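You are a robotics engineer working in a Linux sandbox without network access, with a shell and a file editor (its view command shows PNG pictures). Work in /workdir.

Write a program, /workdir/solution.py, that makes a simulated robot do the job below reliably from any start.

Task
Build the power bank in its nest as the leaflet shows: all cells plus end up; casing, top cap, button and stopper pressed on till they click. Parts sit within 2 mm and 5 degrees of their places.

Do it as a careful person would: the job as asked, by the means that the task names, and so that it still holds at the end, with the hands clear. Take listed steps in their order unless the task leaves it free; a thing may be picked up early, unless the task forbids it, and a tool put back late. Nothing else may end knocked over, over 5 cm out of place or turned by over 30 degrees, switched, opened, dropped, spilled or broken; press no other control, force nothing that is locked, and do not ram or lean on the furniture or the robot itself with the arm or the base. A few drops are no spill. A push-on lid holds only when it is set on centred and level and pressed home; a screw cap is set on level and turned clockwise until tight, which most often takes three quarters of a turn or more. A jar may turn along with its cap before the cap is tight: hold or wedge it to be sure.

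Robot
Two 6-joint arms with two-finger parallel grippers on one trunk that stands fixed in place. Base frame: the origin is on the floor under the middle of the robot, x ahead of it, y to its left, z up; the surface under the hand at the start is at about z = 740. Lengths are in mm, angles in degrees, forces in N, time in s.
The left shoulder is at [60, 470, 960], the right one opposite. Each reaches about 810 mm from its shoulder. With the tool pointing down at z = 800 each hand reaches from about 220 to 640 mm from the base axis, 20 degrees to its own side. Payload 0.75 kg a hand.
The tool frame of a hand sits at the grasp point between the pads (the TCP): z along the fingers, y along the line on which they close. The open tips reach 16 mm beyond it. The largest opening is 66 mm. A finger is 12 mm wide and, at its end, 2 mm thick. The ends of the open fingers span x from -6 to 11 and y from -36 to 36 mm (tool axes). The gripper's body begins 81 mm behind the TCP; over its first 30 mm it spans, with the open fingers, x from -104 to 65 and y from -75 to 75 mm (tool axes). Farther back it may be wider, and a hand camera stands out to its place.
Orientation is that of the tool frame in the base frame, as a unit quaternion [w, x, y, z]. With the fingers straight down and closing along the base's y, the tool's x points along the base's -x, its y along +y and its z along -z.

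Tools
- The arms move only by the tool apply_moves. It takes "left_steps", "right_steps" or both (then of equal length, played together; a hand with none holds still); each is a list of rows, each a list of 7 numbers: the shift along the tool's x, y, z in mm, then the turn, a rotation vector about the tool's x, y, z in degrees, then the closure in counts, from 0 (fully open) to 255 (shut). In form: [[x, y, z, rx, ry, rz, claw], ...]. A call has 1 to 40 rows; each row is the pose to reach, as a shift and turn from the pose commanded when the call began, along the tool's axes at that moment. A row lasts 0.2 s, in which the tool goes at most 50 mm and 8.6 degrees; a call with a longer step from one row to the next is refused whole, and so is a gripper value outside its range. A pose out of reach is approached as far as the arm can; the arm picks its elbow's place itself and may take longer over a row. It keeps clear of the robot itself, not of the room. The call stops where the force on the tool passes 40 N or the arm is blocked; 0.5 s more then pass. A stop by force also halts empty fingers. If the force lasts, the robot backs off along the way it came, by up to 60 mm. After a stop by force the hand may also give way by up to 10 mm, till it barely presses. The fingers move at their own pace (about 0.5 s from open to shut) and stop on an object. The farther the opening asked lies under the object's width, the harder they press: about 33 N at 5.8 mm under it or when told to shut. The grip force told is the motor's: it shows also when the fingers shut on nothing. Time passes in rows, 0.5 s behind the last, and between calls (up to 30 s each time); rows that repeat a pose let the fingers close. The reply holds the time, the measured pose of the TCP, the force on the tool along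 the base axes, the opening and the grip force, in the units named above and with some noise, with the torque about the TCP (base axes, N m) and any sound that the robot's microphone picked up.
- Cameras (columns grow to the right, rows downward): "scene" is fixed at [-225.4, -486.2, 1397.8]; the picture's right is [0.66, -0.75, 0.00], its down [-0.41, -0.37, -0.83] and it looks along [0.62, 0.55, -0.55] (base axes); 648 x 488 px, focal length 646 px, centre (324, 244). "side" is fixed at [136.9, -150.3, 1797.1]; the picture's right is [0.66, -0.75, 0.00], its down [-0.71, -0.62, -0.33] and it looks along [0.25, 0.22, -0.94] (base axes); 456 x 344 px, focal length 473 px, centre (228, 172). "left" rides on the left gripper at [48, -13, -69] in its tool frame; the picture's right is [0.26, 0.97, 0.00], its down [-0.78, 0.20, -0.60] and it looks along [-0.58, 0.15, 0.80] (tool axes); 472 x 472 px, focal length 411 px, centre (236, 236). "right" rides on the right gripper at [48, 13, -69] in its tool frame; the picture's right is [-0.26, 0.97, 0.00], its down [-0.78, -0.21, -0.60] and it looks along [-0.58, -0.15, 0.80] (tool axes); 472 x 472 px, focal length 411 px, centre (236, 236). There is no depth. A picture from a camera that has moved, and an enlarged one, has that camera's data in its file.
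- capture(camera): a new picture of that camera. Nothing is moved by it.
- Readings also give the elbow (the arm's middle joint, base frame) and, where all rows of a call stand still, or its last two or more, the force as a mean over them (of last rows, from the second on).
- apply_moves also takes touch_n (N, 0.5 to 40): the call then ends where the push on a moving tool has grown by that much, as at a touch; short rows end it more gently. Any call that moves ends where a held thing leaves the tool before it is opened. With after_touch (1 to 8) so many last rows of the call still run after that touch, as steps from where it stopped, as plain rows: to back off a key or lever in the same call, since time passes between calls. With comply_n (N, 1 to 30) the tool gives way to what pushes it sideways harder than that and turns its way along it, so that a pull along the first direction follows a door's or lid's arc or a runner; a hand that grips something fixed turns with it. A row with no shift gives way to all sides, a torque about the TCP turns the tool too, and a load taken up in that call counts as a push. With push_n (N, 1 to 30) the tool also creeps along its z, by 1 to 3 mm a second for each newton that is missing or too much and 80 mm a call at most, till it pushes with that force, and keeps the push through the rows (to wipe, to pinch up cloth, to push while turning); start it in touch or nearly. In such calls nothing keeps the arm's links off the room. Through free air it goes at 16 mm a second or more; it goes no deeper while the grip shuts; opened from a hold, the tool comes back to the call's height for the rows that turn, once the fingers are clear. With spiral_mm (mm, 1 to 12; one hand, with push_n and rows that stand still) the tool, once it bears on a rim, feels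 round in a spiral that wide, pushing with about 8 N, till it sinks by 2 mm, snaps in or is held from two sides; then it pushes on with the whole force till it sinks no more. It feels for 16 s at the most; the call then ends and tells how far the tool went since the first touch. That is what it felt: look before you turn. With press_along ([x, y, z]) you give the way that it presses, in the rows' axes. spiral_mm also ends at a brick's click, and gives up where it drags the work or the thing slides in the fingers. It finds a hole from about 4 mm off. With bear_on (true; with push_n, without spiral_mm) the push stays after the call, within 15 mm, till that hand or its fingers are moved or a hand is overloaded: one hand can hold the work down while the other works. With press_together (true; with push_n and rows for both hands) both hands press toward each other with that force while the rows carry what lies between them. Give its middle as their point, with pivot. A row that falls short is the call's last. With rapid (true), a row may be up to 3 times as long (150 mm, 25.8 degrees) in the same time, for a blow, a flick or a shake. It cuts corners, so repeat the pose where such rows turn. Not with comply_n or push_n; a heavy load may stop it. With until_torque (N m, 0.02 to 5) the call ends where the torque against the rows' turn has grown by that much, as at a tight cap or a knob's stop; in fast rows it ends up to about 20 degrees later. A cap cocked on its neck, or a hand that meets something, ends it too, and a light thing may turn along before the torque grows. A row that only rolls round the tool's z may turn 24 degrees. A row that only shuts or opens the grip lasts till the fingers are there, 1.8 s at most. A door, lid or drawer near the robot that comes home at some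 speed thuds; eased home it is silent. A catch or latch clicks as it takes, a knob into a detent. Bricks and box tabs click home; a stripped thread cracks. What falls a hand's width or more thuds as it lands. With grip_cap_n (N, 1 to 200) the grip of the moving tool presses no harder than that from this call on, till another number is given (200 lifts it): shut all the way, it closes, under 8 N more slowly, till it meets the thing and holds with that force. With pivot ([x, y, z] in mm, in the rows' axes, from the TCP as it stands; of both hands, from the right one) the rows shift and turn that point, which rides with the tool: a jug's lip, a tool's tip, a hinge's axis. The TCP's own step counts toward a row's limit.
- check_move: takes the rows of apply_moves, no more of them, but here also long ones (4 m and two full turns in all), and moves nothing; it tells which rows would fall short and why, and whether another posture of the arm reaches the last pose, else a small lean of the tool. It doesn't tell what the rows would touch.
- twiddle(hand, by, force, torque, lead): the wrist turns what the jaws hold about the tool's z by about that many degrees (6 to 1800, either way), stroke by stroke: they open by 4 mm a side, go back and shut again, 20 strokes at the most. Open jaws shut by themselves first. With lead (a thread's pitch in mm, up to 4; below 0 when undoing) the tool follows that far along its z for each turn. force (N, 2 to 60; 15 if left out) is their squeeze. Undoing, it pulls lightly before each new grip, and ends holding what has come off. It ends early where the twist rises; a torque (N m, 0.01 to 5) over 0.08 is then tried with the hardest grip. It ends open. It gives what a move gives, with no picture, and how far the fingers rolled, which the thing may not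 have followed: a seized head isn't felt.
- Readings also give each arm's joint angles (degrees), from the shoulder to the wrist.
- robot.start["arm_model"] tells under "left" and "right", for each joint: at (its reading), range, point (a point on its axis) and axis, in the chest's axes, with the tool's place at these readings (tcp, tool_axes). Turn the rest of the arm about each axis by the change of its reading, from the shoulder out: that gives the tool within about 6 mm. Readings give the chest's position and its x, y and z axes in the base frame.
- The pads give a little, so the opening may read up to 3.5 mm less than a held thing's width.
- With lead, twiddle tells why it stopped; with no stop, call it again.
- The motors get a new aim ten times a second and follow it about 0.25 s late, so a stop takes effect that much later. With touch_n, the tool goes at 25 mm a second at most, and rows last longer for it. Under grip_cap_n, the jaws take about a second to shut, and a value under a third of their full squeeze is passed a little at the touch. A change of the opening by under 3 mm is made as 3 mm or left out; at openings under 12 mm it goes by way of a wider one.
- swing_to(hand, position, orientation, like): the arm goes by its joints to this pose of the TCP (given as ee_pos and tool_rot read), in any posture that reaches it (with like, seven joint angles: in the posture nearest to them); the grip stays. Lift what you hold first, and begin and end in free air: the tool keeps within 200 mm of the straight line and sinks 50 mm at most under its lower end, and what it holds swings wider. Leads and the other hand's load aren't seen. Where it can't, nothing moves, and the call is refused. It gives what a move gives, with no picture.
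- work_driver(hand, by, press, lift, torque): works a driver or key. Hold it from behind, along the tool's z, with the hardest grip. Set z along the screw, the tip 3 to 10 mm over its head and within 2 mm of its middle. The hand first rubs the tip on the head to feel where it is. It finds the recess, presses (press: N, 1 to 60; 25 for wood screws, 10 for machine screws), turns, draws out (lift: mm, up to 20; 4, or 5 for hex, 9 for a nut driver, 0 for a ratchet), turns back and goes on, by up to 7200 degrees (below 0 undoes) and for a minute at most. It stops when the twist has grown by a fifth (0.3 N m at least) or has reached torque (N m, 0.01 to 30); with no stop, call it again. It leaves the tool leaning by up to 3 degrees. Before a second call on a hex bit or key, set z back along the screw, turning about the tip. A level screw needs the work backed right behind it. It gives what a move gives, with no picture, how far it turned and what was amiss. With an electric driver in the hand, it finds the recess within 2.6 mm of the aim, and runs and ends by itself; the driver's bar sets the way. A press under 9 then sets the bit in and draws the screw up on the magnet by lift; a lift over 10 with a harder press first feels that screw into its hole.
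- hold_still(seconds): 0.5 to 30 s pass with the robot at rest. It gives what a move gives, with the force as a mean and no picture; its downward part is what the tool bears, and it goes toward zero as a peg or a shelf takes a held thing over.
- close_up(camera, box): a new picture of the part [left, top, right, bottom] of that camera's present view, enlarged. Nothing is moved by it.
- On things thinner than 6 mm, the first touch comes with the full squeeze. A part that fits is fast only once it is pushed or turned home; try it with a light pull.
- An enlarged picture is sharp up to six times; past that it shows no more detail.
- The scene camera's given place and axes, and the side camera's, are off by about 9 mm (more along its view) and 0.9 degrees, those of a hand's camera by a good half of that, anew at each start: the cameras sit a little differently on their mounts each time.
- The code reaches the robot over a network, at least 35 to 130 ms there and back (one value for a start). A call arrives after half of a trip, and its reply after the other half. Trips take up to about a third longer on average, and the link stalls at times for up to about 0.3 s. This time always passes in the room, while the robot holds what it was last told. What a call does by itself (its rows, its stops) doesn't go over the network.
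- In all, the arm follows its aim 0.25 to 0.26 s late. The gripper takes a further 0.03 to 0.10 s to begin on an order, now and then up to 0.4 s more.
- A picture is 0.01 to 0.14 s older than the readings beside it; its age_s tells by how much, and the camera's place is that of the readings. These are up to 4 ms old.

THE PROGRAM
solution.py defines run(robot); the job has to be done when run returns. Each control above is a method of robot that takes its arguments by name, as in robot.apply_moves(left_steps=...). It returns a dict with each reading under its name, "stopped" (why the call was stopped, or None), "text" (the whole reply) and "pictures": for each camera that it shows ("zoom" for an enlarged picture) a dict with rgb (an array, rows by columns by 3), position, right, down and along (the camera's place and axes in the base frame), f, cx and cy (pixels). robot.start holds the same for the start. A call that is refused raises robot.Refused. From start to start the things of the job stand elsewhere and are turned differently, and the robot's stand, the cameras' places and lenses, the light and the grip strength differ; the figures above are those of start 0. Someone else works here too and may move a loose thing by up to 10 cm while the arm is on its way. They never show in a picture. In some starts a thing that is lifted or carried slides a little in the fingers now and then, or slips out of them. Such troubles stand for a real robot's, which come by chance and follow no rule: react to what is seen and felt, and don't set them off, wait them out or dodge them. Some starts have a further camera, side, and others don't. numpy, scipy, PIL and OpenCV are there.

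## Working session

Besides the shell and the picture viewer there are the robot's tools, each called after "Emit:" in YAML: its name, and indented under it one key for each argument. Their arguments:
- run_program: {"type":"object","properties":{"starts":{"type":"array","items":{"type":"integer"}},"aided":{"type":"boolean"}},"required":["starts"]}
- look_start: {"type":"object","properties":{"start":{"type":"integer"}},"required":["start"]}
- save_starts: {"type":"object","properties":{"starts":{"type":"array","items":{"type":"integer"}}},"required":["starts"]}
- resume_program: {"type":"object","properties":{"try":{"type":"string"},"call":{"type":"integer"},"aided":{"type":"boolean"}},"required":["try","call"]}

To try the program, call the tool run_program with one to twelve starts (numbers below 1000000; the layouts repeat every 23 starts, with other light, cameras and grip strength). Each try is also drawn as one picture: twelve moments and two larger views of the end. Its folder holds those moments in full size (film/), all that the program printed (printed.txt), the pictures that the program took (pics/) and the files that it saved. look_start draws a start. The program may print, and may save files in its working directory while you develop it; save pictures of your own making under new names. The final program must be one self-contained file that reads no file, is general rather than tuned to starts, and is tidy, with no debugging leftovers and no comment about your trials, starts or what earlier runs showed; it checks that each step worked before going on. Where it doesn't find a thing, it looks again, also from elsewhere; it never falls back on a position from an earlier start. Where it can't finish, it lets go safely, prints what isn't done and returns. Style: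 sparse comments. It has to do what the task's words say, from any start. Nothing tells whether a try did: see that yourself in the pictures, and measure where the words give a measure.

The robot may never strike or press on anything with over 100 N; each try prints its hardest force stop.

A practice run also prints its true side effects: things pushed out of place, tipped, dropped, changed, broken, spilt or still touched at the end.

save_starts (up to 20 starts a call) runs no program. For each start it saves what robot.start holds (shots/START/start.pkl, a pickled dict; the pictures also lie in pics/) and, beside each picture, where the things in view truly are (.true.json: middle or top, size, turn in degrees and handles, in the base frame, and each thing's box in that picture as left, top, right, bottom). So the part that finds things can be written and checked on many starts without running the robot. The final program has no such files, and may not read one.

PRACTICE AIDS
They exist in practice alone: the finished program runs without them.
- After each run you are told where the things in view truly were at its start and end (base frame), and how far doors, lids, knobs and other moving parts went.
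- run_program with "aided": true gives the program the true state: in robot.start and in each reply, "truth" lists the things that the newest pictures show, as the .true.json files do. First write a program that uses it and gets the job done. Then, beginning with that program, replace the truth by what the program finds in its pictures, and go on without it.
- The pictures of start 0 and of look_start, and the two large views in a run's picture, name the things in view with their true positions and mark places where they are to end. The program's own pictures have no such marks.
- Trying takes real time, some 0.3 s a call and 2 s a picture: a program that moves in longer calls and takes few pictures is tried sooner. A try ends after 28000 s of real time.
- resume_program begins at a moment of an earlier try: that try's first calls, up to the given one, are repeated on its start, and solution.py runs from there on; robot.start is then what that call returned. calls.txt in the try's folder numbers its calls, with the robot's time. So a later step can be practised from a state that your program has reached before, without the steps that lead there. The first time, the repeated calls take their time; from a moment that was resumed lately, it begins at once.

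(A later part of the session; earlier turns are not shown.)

```bash
cd /workdir; cat src/d_vision.py src/e_kin.py src/f_arm.py src/g_calib.py
```

```text
# ---------------------------------------------------------------- fitting shapes to pictures

class View:
    """A picture with its camera's pose T (axes: right, down, along)."""

    def __init__(self, picture):
        self.rgb = np.asarray(picture['rgb'])[..., :3]
        self.f, self.centre = picture['f'], np.array([picture['cx'], picture['cy']], float)
        axes = np.c_[picture['right'], picture['down'], picture['along']]
        self.T = pose(picture['position'], Rotation.from_matrix(axes).as_matrix())
        self.size = np.array(self.rgb.shape[1::-1])
        self.soft = cv2.GaussianBlur(self.rgb.astype(np.float32), (0, 0), 0.7)

    def pixels(self, Xc):
        return self.centre + self.f * Xc[..., :2] / np.maximum(Xc[..., 2:], 1e-3)

    def project(self, X):
        return self.pixels(apply(inv(self.T), X))

    def rays(self, u):
        d = (np.asarray(u, float) - self.centre) / self.f
        return np.concatenate([d, np.ones(d.shape[:-1] + (1,))], -1)

    def on_plane(self, u, z):
        d = self.rays(u) @ self.T[:3, :3].T
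        return self.T[:3, 3] + d * ((z - self.T[2, 3]) / np.minimum(d[..., 2], -1e-3))[..., None]

    def inside(self, u, margin=0):
        return np.all((u >= margin) & (u <= self.size - margin), -1)

    def sample(self, u):
        u = (u - 0.5).astype(np.float32)
        return cv2.remap(self.soft, u[..., 0], u[..., 1], cv2.INTER_LINEAR, borderMode=cv2.BORDER_REPLICATE)


def cast(view, bodies, u):
    """For each pixel the depth, body number and colour of the first (mesh, pose) hit."""
    depth, owner, colour = np.full(len(u), np.inf), np.full(len(u), -1), np.zeros((len(u), 3))
    rays, x, y = view.rays(u), u[:, 0].astype(np.float32), u[:, 1].astype(np.float32)
    for number, (mesh, T) in enumerate(bodies):
        M = inv(view.T) @ T
        corners = apply(M, list(itertools.product(*zip(mesh.lo, mesh.hi))))
        if corners[:, 2].max() < 5:
            continue
        near = np.arange(len(u))
        if corners[:, 2].min() > 5:
            box = view.pixels(corners)
            near = np.flatnonzero(np.all((u >= box.min(0)) & (u <= box.max(0)), 1))
            if not len(near):
                continue
        tri, normal = apply(M, mesh.tri), mesh.normal @ M[:3, :3].T
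        offset = np.sum(normal * tri[:, 0], 1)
        front = np.flatnonzero((offset < 0) & (tri[:, :, 2].max(1) > 5))
        tri = tri[front]
        px = view.pixels(tri).astype(np.float32)
        lo, hi = px.min(1), px.max(1)
        cut = tri[:, :, 2].min(1) < 5
        lo[cut], hi[cut] = -1e6, 1e6
        xs, ys = x[near, None], y[near, None]
        p, t = np.nonzero((xs >= lo[:, 0]) & (xs <= hi[:, 0]) & (ys >= lo[:, 1]) & (ys <= hi[:, 1]))
        p = near[p]
        walls = np.cross(tri, np.roll(tri, -1, 1))
        hit = np.all(np.einsum('nkj,nj->nk', walls[t], rays[p]) <= 0, 1)
        p, t = p[hit], front[t[hit]]
        z = offset[t] / np.minimum(np.sum(normal[t] * rays[p], 1), -1e-9)
        order = np.argsort(-z)
        order = order[z[order] < depth[p[order]]]
        p, t = p[order], t[order]
        depth[p], owner[p] = z[order], number
        colour[p] = TONES[mesh.paint[t]] * (0.55 + 0.45 * np.clip(mesh.normal[t] @ T[2, :3], -0.3, 1))[:, None]
    return depth, owner, colour


def tone(colour):
    return np.log(np.asarray(colour) + 10.0)


def visible_edges(view, bodies, others, count):
    """About count points on the edges of the bodies that should show, with the step in tone across each."""
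    pieces = []
    for mesh, T in bodies:
        eye = apply(inv(T), view.T[:3, 3])
        facing = (np.sum(mesh.normal * (eye - mesh.tri[:, 0]), 1) > 0)[mesh.beside]
        pieces.append(apply(T, mesh.ends[np.where(mesh.sharp, facing.any(1), facing.sum(1) == 1)]))
    ends = np.concatenate(pieces)
    cam = apply(inv(view.T), ends)
    length = norm(np.diff(view.pixels(cam), axis=1)[:, 0])
    length = np.where(cam[:, :, 2].min(1) > 10, np.minimum(length, 1000), 0)
    total = np.cumsum(length)
    pitch = np.clip(total[-1] / count / 2, 2.5, 14)
    s = np.arange(pitch / 2, total[-1], pitch)
    index = np.searchsorted(total, s)
    t = ((total[index] - s) / length[index])[:, None]
    a, b = cam[index, 0], cam[index, 1]
    Xc = a + t * (b - a)
    u = view.pixels(Xc)
    along = unit(view.pixels(b) - view.pixels(a))
    seen = view.inside(u, 4)
    Xc, u, n = Xc[seen], u[seen], along[seen, ::-1] * (1, -1)
    hits = cast(view, bodies + others, np.r_[u - 1.2 * n, u + 1.2 * n])
    depth, owner, colour = (h.reshape(2, len(u), *h.shape[1:]) for h in hits)
    slack = 1.0 + 6 * Xc[:, 2] / view.f
    own = (owner >= 0) & (owner < len(bodies)) & (np.abs(depth - Xc[:, 2]) < slack)
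    keep = own.any(0) & (depth > Xc[:, 2] - slack).all(0)
    # What lies beyond an outline may be the table or something white.
    steps = np.stack([np.diff(tone(np.where(owner[..., None] < 0, PAINT[ground], colour)), axis=0)[0]
                      for ground in ('table', 'white')], 1)
    keep &= norm(steps).max(1) > 0.22
    return apply(view.T, Xc[keep]), u[keep], n[keep], steps[keep]


def hue(step):
    return step - step.mean(-1, keepdims=True)


def likeness(change, steps, noise, least=0.0):
    size, expected = norm(change)[..., None], norm(steps)[:, None]
    cos = (change @ np.swapaxes(unit(steps), 1, 2)) / (size + 1e-6)
    strength = np.clip(size / np.clip(0.6 * expected, 3 * noise, 10 * noise), 0, 1) * (size > noise) * (expected > least)
    return (np.clip((cos - 0.45) / 0.4, 0, 1) * strength).max(-1)


def edge_candidates(view, u, n, steps, reach, most=4):
    """Offsets along n at which the picture shows a step like the expected one, and how well it does."""
    t = np.arange(-reach - 2, reach + 3)
    line = u[:, None] + t[None, :, None] * n[:, None]
    side = (n[:, ::-1] * (1.5, -1.5))[:, None]
    c = (view.sample(line) + view.sample(line + side) + view.sample(line - side)) / 3
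    slope = norm(c[:, 2:] - c[:, :-2])
    left, mid, right = slope[:, :-2], slope[:, 1:-1], slope[:, 2:]
    logs = tone(c)
    change = logs[:, 4:] - logs[:, :-4]
    score = np.maximum(likeness(change, steps, 0.07), likeness(hue(change), hue(steps), 0.05, 0.17))
    score *= (mid >= left) & (mid > right) & (mid > 2.0) & view.inside(line[:, 2:-2], 2)
    offset = t[2:-2] + 0.5 * (left - right) / np.minimum(left - 2 * mid + right, -1e-6)
    best = np.argsort(-score * (1 - 0.3 * (t[2:-2] / reach) ** 2), 1)[:, :most]
    score = np.take_along_axis(score, best, 1)
    return np.where(score > 0, np.take_along_axis(offset, best, 1), 0), score


def edge_jacobian(view, X, n, origin):
    Xc = apply(inv(view.T), X)
    g = np.c_[n, -np.sum(n * Xc[:, :2], 1) / Xc[:, 2]] * (view.f / Xc[:, 2:]) @ view.T[:3, :3].T
    return np.c_[g, np.cross(X - origin, g) * np.pi / 180]


SCATTER = np.random.default_rng(0).normal(size=(800, 6))
EDGE_WEIGHT = 0.5


class Fit:
    """The pose T at which a rigid group of (mesh, pose in the group) best matches the views.

    cov is the covariance of the guess; others are (mesh, pose) that may hide the group.
    score is the share of expected edge points found, info what the pictures alone tell about T.
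    """

    def __init__(self, views, group, guess, cov, others=(), count=300, rounds=4):
        self.T, self.score, self.points, self.info = guess, 0.0, 0, np.zeros((6, 6))
        prior, search = np.linalg.inv(cov), cov
        for _ in range(rounds):
            bodies = [(mesh, self.T @ local) for mesh, local in group]
            rows = []
            for view in views:
                X, u, n, steps = visible_edges(view, bodies, [*others, *view.fingers()], count)
                if len(X):
                    J = edge_jacobian(view, X, n, self.T[:3, 3])
                    sigma = np.percentile(np.sqrt(np.sum(J @ search * J, 1)), 90)
                    reach = int(np.clip(2.5 * sigma + 2, 4, 45))
                    rows.append((J, *edge_candidates(view, u, n, steps, reach), np.full(len(J), reach)))
            if sum(len(r[0]) for r in rows) < 12:
                self.score, self.points = 0.0, 0
                return
            J, offset, score, reach = (np.concatenate(x) for x in zip(*rows))
            step = self.settle(J, offset, score, reach.max(), search, prior, gap(self.T, guess))
            self.T = nudged(self.T, step)
            motion = np.abs(J @ step).max()
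            if motion < 1.0:
                break
            search = np.linalg.inv(prior + J.T @ J / len(J) / min(0.4 * motion + 0.7, 6) ** 2)

    def settle(self, J, offset, score, reach, search, prior, past):
        # Edges of a rare direction, such as a long part's ends, get as much say as all the others.
        leverage = np.sum(J @ np.linalg.inv(J.T @ J + np.linalg.inv(search) * len(J) / 4) * J, 1)
        say = leverage / leverage.sum() / 2 + 0.5 / len(J)
        d = np.zeros((1, 6))
        width = max(reach / 6, 1.2)
        if reach > 5:
            some = np.unique(np.searchsorted(np.cumsum(say), (np.arange(160) + 0.5) / 160))
            t = np.arange(-reach - 1, reach + 2)
            root = np.linalg.cholesky(search).T
            for sigma, scale, kept in ((width, 1.2, 20), (max(width / 2, 1.0), 0.4, 8)):
                table = (score[some, None] * np.exp(-0.5 * ((t[:, None] - offset[some, None]) / sigma) ** 2)).max(-1)
                table[:, [0, -1]] = 0
                tries = np.r_[d, np.resize(d, SCATTER.shape) + SCATTER @ root * scale]
                at = np.clip(np.rint(tries @ J[some].T).astype(int) + reach + 1, 0, len(t) - 1)
                d = tries[np.argsort(-table[np.arange(len(table)), at].sum(1))[:kept]]
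            d = np.r_[d, np.zeros((1, 6))]
        for sigma in np.r_[np.geomspace(max(0.7 * width, 1.3), 0.7, 4 if reach <= 5 else 7), 0.6, 0.6]:
            r = offset - (d @ J.T)[..., None]
            w = score * np.exp(-0.5 * (r / sigma) ** 2)
            found = w.max(-1)
            w *= EDGE_WEIGHT * min(1, 1 / sigma) / (w.sum(-1, keepdims=True) + 0.25)
            H = J.T @ (w.sum(-1)[..., None] * J)
            d = d + np.linalg.solve(H + prior, ((w * r).sum(-1) @ J - (past + d) @ prior)[..., None])[..., 0]
        best = np.argmax(found @ say * min(len(J), 80) - 0.5 * np.sum((past + d) @ prior * (past + d), 1))
        self.score, self.points, self.info = found[best] @ say, len(J), H[best]
        return d[best]


# ---------------------------------------------------------------- arm kinematics

UPPER, UPPER_LEAN, FOREARM, HAND = 305.9, 11.25, 300.0, 199.7
FLANGE = np.array([[0.0, 0, 1], [0, 1, 0], [-1, 0, 0]])
LOWER_LIMIT = np.array([-100.0, -60, 8, -170, 12, -171])
UPPER_LIMIT = np.array([100.0, 68.5, 165, 170, 122, 171])


def chain(shoulder, q):
    """Tool pose, and a point and the axis of each joint, for joint angles q (..., 6)."""
    q = np.moveaxis(np.asarray(q, float), -1, 0)
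    base = about(2, q[0])
    elbow = shoulder + UPPER * (base @ about(1, q[1] + UPPER_LEAN))[..., 2]
    fore = base @ about(1, q[1] + q[2] - 90)
    wrist = elbow + FOREARM * fore[..., 0]
    rolled = fore @ about(0, q[3])
    R = rolled @ about(1, q[4]) @ about(0, q[5]) @ FLANGE
    points = np.stack(np.broadcast_arrays(shoulder, shoulder, elbow, wrist, wrist, wrist), -2)
    axes = np.stack([base[..., 2], base[..., 1], base[..., 1], fore[..., 0], rolled[..., 1], R[..., 2]], -2)
    return pose(wrist + HAND * R[..., 2], R), points, axes


def solve_joints(shoulder, T):
    """Joint angles for tool poses T (..., 4, 4), elbow up; nan where the arm is too short."""
    w = T[..., :3, 3] - HAND * T[..., :3, 2] - shoulder
    r = norm(w)
    with np.errstate(invalid='ignore'):
        lift = np.degrees(np.arccos((UPPER ** 2 + r ** 2 - FOREARM ** 2) / (2 * UPPER * r)))
        bend = np.degrees(np.arccos((r ** 2 - UPPER ** 2 - FOREARM ** 2) / (2 * UPPER * FOREARM)))
    q0 = np.degrees(np.arctan2(w[..., 1], w[..., 0]))
    q1 = np.degrees(np.arccos(w[..., 2] / r)) - lift - UPPER_LEAN
    q2 = bend + UPPER_LEAN
    M = np.swapaxes(about(2, q0) @ about(1, q1 + q2 - 90), -1, -2) @ T[..., :3, :3] @ FLANGE.T
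    wrist = np.degrees([np.arctan2(M[..., 1, 0], -M[..., 2, 0]), np.arccos(np.clip(M[..., 0, 0], -1, 1)),
                        np.arctan2(M[..., 0, 1], M[..., 0, 2])])
    return np.stack([q0, q1, q2, *wrist], -1)



def twists(points, axes, X):
    """Columns: the nudge of a body at X per degree of turn about each axis."""
    return np.swapaxes(np.concatenate([np.cross(axes, X[..., None, :] - points) * np.pi / 180, axes], -1), -1, -2)


ERROR_SIZES = np.repeat((2.0, 5.0, 0.5, 6.0, 0.7), (6, 3, 3, 3, 3))
CLAW_WIDTHS, CLAW_COUNTS = (0, 12.1, 18.9, 27.1, 35, 49.9, 66), (255, 210, 180, 150, 120, 60, 0)
# A joint rests off its aim by its sag, and by its slack in the direction it went; both grow with the hand's lever (m).
SAG, SAG_BY_LEVER = np.array([(0, 0.1, -0.25, 0, -0.11, 0), (0, -3.2, 0, -3.6, -3.2, 0)])
SLACK, SLACK_BY_LEVER = np.array([(0.16, 0.55, 0.38, 0.17, 0.2, 0.21), (0, 1.3, 0, 0, 0, 0)])
STIFFNESS = np.radians([172, 255, 227, 58, 110, 12]) * 1000  # N mm a degree
SHOULDER = np.eye(6)[1]


class Arm:
    """One arm: its readings, its aim, and the errors that lie between the readings and the truth."""

    def __init__(self, name, start):
        self.name, self.side = name, 1 if name == 'left' else -1
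        self.shoulder = np.array([60.0, 470.0 * self.side, 960.0])
        self.error = np.zeros(18)  # joint offsets, nudge of the shoulder, nudge of the camera on its mount
        self.doubt, self.balance = np.diag(ERROR_SIZES ** 2), np.ones(3)
        self.read(start)
        self.aim, self.aim_known, self.opening = self.q.copy(), False, self.width
        self.sag, self.slack = SAG.copy(), SLACK.copy()
        self.load = self.grasp = None  # the thing held, and its pose in the tool frame
        self.camera = View(start['pictures'][name])
        self.mount = inv(chain(self.shoulder, self.q)[0]) @ self.camera.T

    def read(self, reply):
        if self.name + '_tool_rot' not in reply:
            return
        w, x, y, z = reply[self.name + '_tool_rot']
        told = pose(reply[self.name + '_ee_pos'], Rotation.from_quat([x, y, z, w]).as_matrix())
        q = np.array(reply[self.name + '_joint angles'])[[0, 1, 3, 4, 5, 6]] * np.where([1, 0, 0, 1, 0, 1], -self.side, 1)
        T, points, axes = chain(self.shoulder, q)
        J = twists(points, axes, T[:3, 3])
        weighted = J.T / np.repeat((0.08, 0.05), 3) ** 2
        self.q = q + np.linalg.solve(weighted @ J + np.eye(6) / 0.04 ** 2, weighted @ gap(told, T))
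        self.width = reply[self.name + '_grip_width']
        self.force = np.array(reply.get(self.name + '_mean force', reply[self.name + '_contact_force']), float)

    def stand(self):
        return pose(self.shoulder + self.error[6:9], rot(self.error[9:12]))

    def tool(self, q=None):
        return self.stand() @ chain(np.zeros(3), (self.q if q is None else q) + self.error[:6])[0]

    def lens(self):
        return self.mount @ pose(self.error[12:15], rot(self.error[15:]))

    def joints(self, T):
        return solve_joints(np.zeros(3), inv(self.stand()) @ T) - self.error[:6]

    def sway(self, q, X):
        """How the camera's errors nudge a body at X that is fixed to it: (..., 6, 18)."""
        T, points, axes = chain(np.zeros(3), q + self.error[:6])
        B = self.stand()
        camera = B @ T @ self.lens()
        eye, shift = np.swapaxes(camera[..., :3, :3], -1, -2), np.broadcast_to(np.eye(6, 3), X.shape[:-1] + (6, 3))
        return np.concatenate([twists(apply(B, points), axes @ B[:3, :3].T, X), shift,
                               twists(B[:3, 3], np.broadcast_to(np.eye(3), eye.shape), X),
                               shift @ camera[..., :3, :3], twists(camera[..., None, :3, 3], eye, X)], -1)

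    def fingers(self):
        return [(mesh, self.tool() @ pose((0, side * self.width / 2, 0))) for side, mesh in FINGERS.items()]

    def motion(self, q, points):
        """How points that the tool carries move per degree of each joint: (points, 3, 6)."""
        _, pivots, hinges = chain(np.zeros(3), q + self.error[:6])
        X = apply(self.tool(q), points)
        return twists(apply(self.stand(), pivots), np.broadcast_to(hinges, (len(X), 6, 3)), X)[:, :3]

    def lead(self, q, way):
        """The aim that takes each joint to q going that way (-1 or 1), or lets it rest there (0)."""
        T, points, axes = chain(np.zeros(3), q)
        lever = -np.degrees(twists(points, axes, (points[..., 3, :] + T[..., :3, 3]) / 2)[..., 2, :]) / 1000
        return q + self.sag + SAG_BY_LEVER * lever + way * (self.slack + SLACK_BY_LEVER * lever)

    def learn(self, way):
        miss = 0.06 * np.clip(self.aim - self.lead(self.q, way), -0.5, 0.5)
        self.sag, self.slack = self.sag + miss * np.abs(way), self.slack + miss * way

    def rows(self, aims):
        D = inv(chain(self.shoulder, self.aim)[0]) @ chain(self.shoulder, aims)[0]
        return np.c_[D[:, :3, 3], rotvec(D[:, :3, :3]), np.full(len(D), np.interp(self.opening, CLAW_WIDTHS, CLAW_COUNTS))]


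def subdivided(q0, stops, pace):
    """Joint angles row by row through the stops, at most pace mm (and a sixth as many degrees) a row."""
    path = []
    for q in stops:
        T = chain(np.zeros(3), np.linspace(q0, q, 9))[0]
        D = inv(T[:-1]) @ T[1:]
        size = max(8 * norm(D[:, :3, 3]).max(), 48 * norm(rotvec(D[:, :3, :3])).max(), 5 * np.abs(q - q0).max())
        path += list(np.linspace(q0, q, int(size / pace) + 2)[1:])
        q0 = q


def within_limits(q0, aims):
    """The aims, with more put in where a step is too long for one row."""
    rows = []
    for q in aims:
        D = inv(chain(np.zeros(3), q0)[0]) @ chain(np.zeros(3), q)[0]
        count = int(max(norm(D[:3, 3]) / 48, norm(rotvec(D[:3, :3])) / 8.3)) + 1
        rows += list(np.linspace(q0, q, count + 1)[1:])
        q0 = q
    return np.array(rows)

# ---------------------------------------------------------------- calibrating the arms

MODEL_ERROR = spread(0.3, 0.1)


class Thing:
    """A rigid thing on the table: its pose, and the covariance of that pose."""

    def __init__(self, kind, T, cov=None):
        self.kind, self.mesh, self.T, self.cov, self.shots = kind, SHAPES[kind], T, cov, []

    def body(self):
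        return self.mesh, self.T

    def middle(self):
        return apply(self.T, (self.mesh.lo + self.mesh.hi) / 2)


def both(R):
    return np.kron(np.eye(2), R)


class Sighting:
    """A thing's pose as one shot gave it, in the camera's axes."""

    def __init__(self, shot, thing, fit):
        self.shot, self.thing, self.M = shot, thing, inv(shot.T) @ fit.T
        R = both(shot.T[:3, :3])
        self.weight = R.T @ fit.info @ np.linalg.inv(np.eye(6) + MODEL_ERROR @ fit.info) @ R


def calibrate(arms, sightings, anchors):
    """Finds the arms' errors and the poses of the things seen; anchors maps a thing to its prior (pose, covariance)."""
    things = list(anchors)
    size = 36 + 6 * len(things)
    for turn in range(6):
        H, g = np.zeros((size, size)), np.zeros(size)
        H[:36, :36] = np.diag(np.tile(ERROR_SIZES, 2) ** -2.0)
        g[:36] = -H[:36, :36] @ np.concatenate([arm.error for arm in arms])
        for k, thing in enumerate(things):
            own = slice(36 + 6 * k, 42 + 6 * k)
            H[own, own] = np.linalg.inv(anchors[thing][1])
            g[own] = H[own, own] @ gap(anchors[thing][0], thing.T)
        for s in sightings:
            s.shot.place()
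            seen, R = s.shot.T @ s.M, both(s.shot.T[:3, :3])
            r, W = gap(s.thing.T, seen), R @ s.weight @ R.T
            s.misfit = r @ W @ r
            if turn:
                W = W / (1 + s.misfit / (300 / 3 ** min(turn, 3)))
            J = np.c_[s.shot.arm.sway(s.shot.q, seen[:3, 3]), -np.eye(6)]
            at = np.r_[18 * arms.index(s.shot.arm) + np.arange(18), 36 + 6 * things.index(s.thing) + np.arange(6)]
            H[np.ix_(at, at)] += J.T @ W @ J
            g[at] += J.T @ W @ r
        C = np.linalg.inv(H)
        step = C @ g
        for k, arm in enumerate(arms):
            own = slice(18 * k, 18 * k + 18)
            arm.error, arm.doubt = arm.error + step[own], C[own, own]
        for k, thing in enumerate(things):
            own = slice(36 + 6 * k, 42 + 6 * k)
            thing.T, thing.cov = nudged(thing.T, step[own]), C[own, own]


def view_doubt(shot, X):
    """Covariance of where a shot puts a thing at X, from what is unknown about its arm."""
    J = shot.arm.sway(shot.q, X)
    return J @ shot.arm.doubt @ J.T + MODEL_ERROR
```

```bash
cd /workdir; cat src/h_find.py
```

```text
# ---------------------------------------------------------------- finding things

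HUES = {'red': (-12, 10, 0.5), 'orange': (12, 32, 0.55), 'yellow': (35, 58, 0.5), 'green': (105, 162, 0.4),
        'blue': (213, 240, 0.42), 'purple': (255, 305, 0.3)}
TABLE_TONE = np.array([102.0, 127, 142])
NEST_PAINT = {'black': 'base', 'grey': 'base', 'green': 'green', 'yellow': 'yellow'}


class Shot(View):
    """A hand camera's picture, whose pose follows the arm's calibration."""

    def __init__(self, picture, arm):
        super().__init__(picture)
        self.arm, self.q, self.width, self.masks = arm, arm.q, arm.width, {}
        self.place()
        some = self.soft[::4, ::4]
        h, s, v = cv2.split(cv2.cvtColor(some / 255, cv2.COLOR_RGB2HSV))
        table = (h > 180) & (h < 225) & (s > 0.18) & (s < 0.5) & (v > 0.3)
        if table.sum() > 300:
            arm.balance = TABLE_TONE / np.median(some[table], 0)
        self.balance = arm.balance.astype(np.float32)

    def place(self):
        self.T = self.arm.tool(self.q) @ self.arm.lens()

    def fingers(self):
        return [(mesh, self.arm.tool(self.q) @ pose((0, side * self.width / 2, 0))) for side, mesh in FINGERS.items()]

    def mask(self, colour):
        if not self.masks:
            rgb = self.soft * self.balance
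            h, s, v = cv2.split(cv2.cvtColor(rgb / 255, cv2.COLOR_RGB2HSV))
            found = {name: ((h - lo) % 360 < hi - lo) & (s > least) & (v > 0.12) for name, (lo, hi, least) in HUES.items()}
            logs = np.log((rgb + 2) / (TABLE_TONE + 2).astype(np.float32))
            light, warmth = logs[..., 1], logs[..., 0] - logs[..., 2]
            found['black'] = (light < -0.45) & (((s < 0.25) & (warmth > 0.15)) | (light < -1.3))
            found['grey'] = (light > -0.6) & (light < 0.3) & (s < 0.2) & (warmth > 0.2) & (warmth + 0.3 * light < 0.46)
            found['bright'] = (light > 0) & (s < 0.2) & (warmth > 0.2)
            found['not table'] = (np.abs(warmth) > 0.2) | (light < -0.9)
            self.masks = {name: m.astype(np.uint8) for name, m in found.items()}
        return self.masks[colour]

    def cover(self, bodies, paint=None, margin=2):
        """Where in the picture the bodies, or their faces of one paint, should show."""
        image = np.zeros(self.size[::-1], np.uint8)
        for mesh, T in bodies:
            tri = apply(inv(self.T) @ T, mesh.tri)
            front = (np.sum(np.cross(tri[:, 1], tri[:, 2]) * tri[:, 0], 1) < 0) & (tri[:, :, 2].min(1) > 3)
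            corners = np.rint(self.pixels(tri) - 0.5).astype(np.int32)
            for k in np.argsort(mesh.tri[:, :, 2].mean(1)):
                if front[k]:
                    cv2.fillConvexPoly(image, corners[k], int(paint in (None, list(PAINT)[mesh.paint[k]])))
        return cv2.dilate(image, np.ones((2 * margin + 1,) * 2, np.uint8))

    def clear(self):
        """The pixels that look down at the table past the fingers."""
        u = np.stack(np.meshgrid(*(np.linspace(0, n, 30) for n in self.size)), -1)
        steep = cv2.resize((unit(self.rays(u)) @ -self.T[2, :3]).astype(np.float32), tuple(self.size)) > 0.45
        return steep.astype(np.uint8) * (1 - self.cover(self.fingers(), margin=8))


def nest_guesses(shot):
    """Poses of the nest that would explain a green or yellow stripe in the picture."""
    for colour, end in (('green', 1), ('yellow', -1)):
        for contour in cv2.findContours(shot.mask(colour), cv2.RETR_EXTERNAL, cv2.CHAIN_APPROX_NONE)[0]:
            if len(contour) < 30:
                continue
            (x, y), sides, turn = cv2.minAreaRect(shot.on_plane(contour[:, 0] + 0.5, TABLE + 6)[:, :2].astype(np.float32))
            if 33 < max(sides) < 56 and 4 < min(sides) < 12.5:
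                R = about(2, (turn + 90 * (sides[1] > sides[0])) % 180 - 180)
                yield pose((x, y, TABLE + 10) - R @ (30 * end, -25.9, 0), R)


ALONE = np.eye(4)


def sight_nest(shot, nest=None):
    """The best fit of the nest in one shot, or None."""
    tries = [(T, spread((4, 4, 10), 2.5)) for T in nest_guesses(shot)
             if (norm(gap(T, nest.T)[:2]) < 70 if nest else 300 < T[0, 3] < 750 and abs(T[1, 3]) < 450)]
    if nest:
        tries.append((nest.T, view_doubt(shot, nest.T[:3, 3]) + spread(1, 0.3)))
    fits = [Fit([shot], [(SHAPES['nest'], ALONE)], T, cov, rounds=5) for T, cov in tries]
    return max((fit for fit in fits if fit.score > 0.42 and fit.points > 120), key=lambda fit: fit.score, default=None)


def levelled(T, z):
    return pose((*T[:2, 3], z), about(2, np.degrees(np.arctan2(T[1, 0], T[0, 0]))))


GRID, ORIGIN, EXTENT = 2.0, np.array([180.0, -640.0]), (370, 650)


def cell_of(X):
    """Row and column of points in the maps of the table."""
    at = np.clip(np.rint((X[..., :2] - ORIGIN) / GRID).astype(int), 0, np.array(EXTENT) - 1)
    return at[..., 0], at[..., 1]


class Evidence:
    """Maps of how much of a colour the shots show at some height over the table."""

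    def __init__(self, shots, nest, furniture=()):
        self.shots, self.nest, self.furniture, self.layers, self.maps = shots, nest, furniture, {}, {}

    def at(self, colour, z):
        if colour not in self.layers:
            self.layers[colour] = []
            for shot in self.shots:
                valid, mask = shot.clear, shot.mask(colour)
                if colour == 'grey':
                    mask = mask | shot.mask('bright') * (1 - shot.cover([thing.body() for thing in self.furniture], margin=3))
                if colour in NEST_PAINT:
                    valid = valid * (1 - shot.cover([self.nest.body()], NEST_PAINT[colour]))
                self.layers[colour].append(np.dstack([mask * valid, valid]) * np.uint8(255))
        z = 2 * round(z / 2)
        if (colour, z) not in self.maps:
            plane = np.array([[0, GRID, ORIGIN[0]], [GRID, 0, ORIGIN[1]], [0, 0, z], [0, 0, 1]])
            total = np.zeros(EXTENT + (2,), np.float32)
            for shot, layer in zip(self.shots, self.layers[colour]):
                K = np.array([[shot.f, 0, shot.centre[0] - 0.5], [0, shot.f, shot.centre[1] - 0.5], [0, 0, 1]])
                total += cv2.warpPerspective(layer, K @ (inv(shot.T) @ plane)[:3], EXTENT[::-1],
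                                             flags=cv2.WARP_INVERSE_MAP | cv2.INTER_LINEAR)
            self.maps[colour, z] = total[..., 0] / (total[..., 1] + 40), total[..., 1] / 255
        return self.maps[colour, z]

    def search(self, colour, slices, yaws, allowed, most, least, ring=0.5, holes=1):
        """Peaks (score, x, y, yaw) of how well level slices (z, outline) lie in the colour, with little of it round them."""
        rows, columns = np.nonzero(allowed & (self.at(colour, slices[0][0])[0] > least))
        if not len(rows):
            return []
        half = int(max(norm(points).max() for _, points in slices) / GRID) + 6
        window = np.s_[max(rows.min() - half - 8, 0):rows.max() + half + 8,
                       max(columns.min() - half - 8, 0):columns.max() + half + 8]
        maps = [cv2.morphologyEx(self.at(colour, z)[0][window], cv2.MORPH_CLOSE, np.ones((holes, holes))) for z, _ in slices]
        scores = []
        for yaw in yaws:
            each = []
            for shown, (_, points) in zip(maps, slices):
                inner = np.zeros((2 * half + 1,) * 2, np.uint8)
                corners = (points @ about(2, yaw)[:2, :2].T)[:, ::-1] / GRID + half
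                cv2.fillConvexPoly(inner, np.rint(corners * 16).astype(np.int32), 1, shift=4)
                outer = cv2.dilate(inner, np.ones((7, 7), np.uint8)) - inner
                inner = cv2.erode(inner, np.ones((3, 3), np.uint8)) if inner.sum() > 60 else inner
                kernel = (inner / inner.sum() - ring * outer / outer.sum()).astype(np.float32)
                each.append(cv2.filter2D(shown, -1, kernel))
            scores.append(0.5 * (np.min(each, 0) + np.mean(each, 0)))
        best, which = np.max(scores, 0) * allowed[window], np.argmax(scores, 0)
        peaks = []
        for _ in range(most):
            i, j = np.unravel_index(np.argmax(best), best.shape)
            if best[i, j] < least:
                break
            peaks.append((best[i, j], *(ORIGIN + GRID * np.array([i + window[0].start, j + window[1].start])), yaws[which[i, j]]))
            cv2.circle(best, (int(j), int(i)), max(half - 6, 12) * 2 // 3, 0, -1)
        return peaks


def region(x0, x1, y0, y1):
    allowed = np.zeros(EXTENT, bool)
    (i0, i1), (j0, j1) = cell_of(np.array([[x0, y0], [x1, y1]]))
    allowed[i0:i1, j0:j1] = True
    return allowed


def find_furniture(evidence):
    """The mats on either side of the nest, and the leaflet and the box behind it."""
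    x, y = evidence.nest.T[:2, 3]
    things = []
    for kind, z, length, width, area in (
            ('cell mat', 6, 205, 290, (-140, 40, -340, -140)), ('narrow mat', 6, 150, 290, (-140, 40, 130, 360)),
            ('leaflet', 0, 420, 20, (110, 200, -110, 110)), ('box', 0, 150, 20, (150, 270, -480, -280))):
        slices = [(TABLE + z, outline(length, width, 0)[:, :2])]
        for _, px, py, yaw in evidence.search('not table', slices, np.arange(-114, -65, 1.5),
                                              region(*np.add(area, (x, x, y, y))), 1, 0.3, ring=0.8):
            things.append(Thing(kind, pose((px, py, TABLE), about(2, yaw))))
    return things


def height_map(bodies, floor=TABLE):
    heights = np.full(EXTENT, floor, np.float32)
    for mesh, T in bodies:
        X = apply(T, mesh.skin)
        np.maximum.at(heights, cell_of(X), X[:, 2].astype(np.float32))
    return heights


def resting(mesh, R, x, y, ground):
    """The pose with rotation R, the middle over (x, y) and the lowest point on the ground."""
    middle = R @ (mesh.lo + mesh.hi) / 2
    return pose((x - middle[0], y - middle[1], ground - (mesh.tri @ R[2]).min()), R)


def apart(kind, A, B):
    """The angle between two rotations of a part, twins counted as the same."""
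    if KINDS[kind].is_round:
        return angle(A[:, 2], B[:, 2])
    return min(norm(rotvec(A @ twin @ B.T)) for twin in KINDS[kind].twins)


def centred(mesh):
    return pose((mesh.lo + mesh.hi) / 2)


def best_shots(shots, mesh, T, most):
    """The shots that show most of a body, and that from near."""
    X = apply(T, mesh.skin[::len(mesh.skin) // 40])
    worth = []
    for shot in shots:
        Xc = apply(inv(shot.T), X)
        u = shot.pixels(Xc)
        shown = shot.inside(u, 2) & (Xc[:, 2] > 20)
        share = shot.clear[u[shown, 1].astype(int), u[shown, 0].astype(int)].sum() / len(X)
        worth.append(share ** 2 / Xc[:, 2].mean() if share > 0.25 else 0)
    return [shots[k] for k in np.argsort(worth)[::-1][:most] if worth[k] > 0]


def fit_part(shots, mesh, T, cov, others=(), **options):
    """A fit about the body's middle, so that doubt about its turn does not move it."""
    M = centred(mesh)
    fit = Fit(shots, [(mesh, inv(M))], T @ M, cov, others, **options)
    fit.T = fit.T @ inv(M)
    return fit


def slices_of(mesh, rest, floor):
    """Level outlines of a resting part: its top face, or two cuts through a tall one."""
    X = apply(resting(mesh, rest, 500, 0, floor), mesh.skin)
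    heights = height_map([(mesh, resting(mesh, rest, 500, 0, floor))], 0)
    tall = X[:, 2].max() - floor
    cuts = [(floor + tall * k, tall / 8) for k in (0.3, 0.85)] if tall > 35 else [(np.median(heights[heights > 0]), 99)]
    return [(z, cv2.convexHull((X[np.abs(X[:, 2] - z) < reach, :2] - (500, 0)).astype(np.float32))[:, 0]) for z, reach in cuts]


def find_parts(evidence, kinds, allowed):
    """Candidates (worth, thing) for the kinds of part, the best first."""
    ground = np.minimum(height_map([thing.body() for thing in evidence.furniture]), TABLE + 6)
    hiding = [thing.body() for thing in evidence.furniture if thing.kind in ('nest', 'cell mat')]
    found = []
    for name in kinds:
        kind, mesh = KINDS[name], SHAPES[name]
        is_long, riser = mesh.hi[0] > 45, 7 * (name in ('green plate', 'red plate', 'board'))
        for rest, likely in kind.rests:
            slices = slices_of(mesh, rest, TABLE + (13 if riser else 2))
            yaws = np.arange(0, 360 if 0.1 < abs(rest[2, 2]) < 0.9 else 180, 30 if max(mesh.hi) < 20 else 7.5)
            if apart(name, rest, about(2, 90) @ rest) < 1:
                yaws = [0]
            for match, x, y, yaw in evidence.search(kind.colour, slices, yaws, allowed, kind.count + 5, 0.3,
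                                                    holes=7 if is_long and name != 'casing' else 1):
                R = about(2, yaw) @ rest
                cov = spread((4, 2.5, 3), (7, 3, 3), about(2, yaw)) if is_long else spread(2.5, 7)
                for R in [R, HALF_TURN @ R][:1 + (apart(name, R, HALF_TURN @ R) > 179)]:
                    floor = np.median(ground[cell_of(apply(resting(mesh, R, x, y, 0), mesh.skin[::50]))])
                    T = resting(mesh, R, x, y, floor + max(riser, 1))
                    fit = fit_part(best_shots(evidence.shots, mesh, T, 4), mesh, T, cov, hiding, count=120, rounds=5)
                    found.append((likely * fit.score * match, Thing(name, fit.T)))
    return sorted(found, key=lambda f: -f[0])


def choose_parts(candidates, wanted, present=()):
    """The best candidates that do not take up the same room, as many of each kind as wanted."""
    chosen = []
    for worth, thing in candidates:
        if worth > 0.13 and sum(t.kind == thing.kind for t in chosen) < wanted[thing.kind] and not any(
                KINDS[t.kind].colour == KINDS[thing.kind].colour and overlapping(t, thing) for t in [*chosen, *present]):
            chosen.append(thing)
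    return chosen


def overlapping(a, b):
    for one, other in ((a, b), (b, a)):
        X = apply(inv(other.T) @ one.T, one.mesh.skin[::20])
        if np.all((X > other.mesh.lo - (0, 0, 4)) & (X < other.mesh.hi + (0, 0, 4)), 1).mean() > 0.2:
            return True
    return False


def work_area(evidence):
    """Where the parts of this job can lie: on the table, off the leaflet and the next station."""
    x, y = evidence.nest.T[:2, 3]
    other, seen = evidence.at('not table', TABLE)
    table = cv2.morphologyEx(((other < 0.2) & (seen > 0.5)).astype(np.uint8), cv2.MORPH_OPEN, np.ones((5, 5)))
    table *= region(x - 300, x + 400, y - 485, y + 520)
    rows, columns = (np.flatnonzero(table.sum(axis) > 40) for axis in (1, 0))
    (x0, y0), (x1, y1) = ORIGIN + GRID * np.array([[rows[0], columns[0]], [rows[-1], columns[-1]]])
    behind = height_map([thing.body() for thing in evidence.furniture if thing.kind in ('leaflet', 'box')]) > TABLE + 20
    return region(x0 + 8, x1, y0, y1 - 8) & ~behind
```

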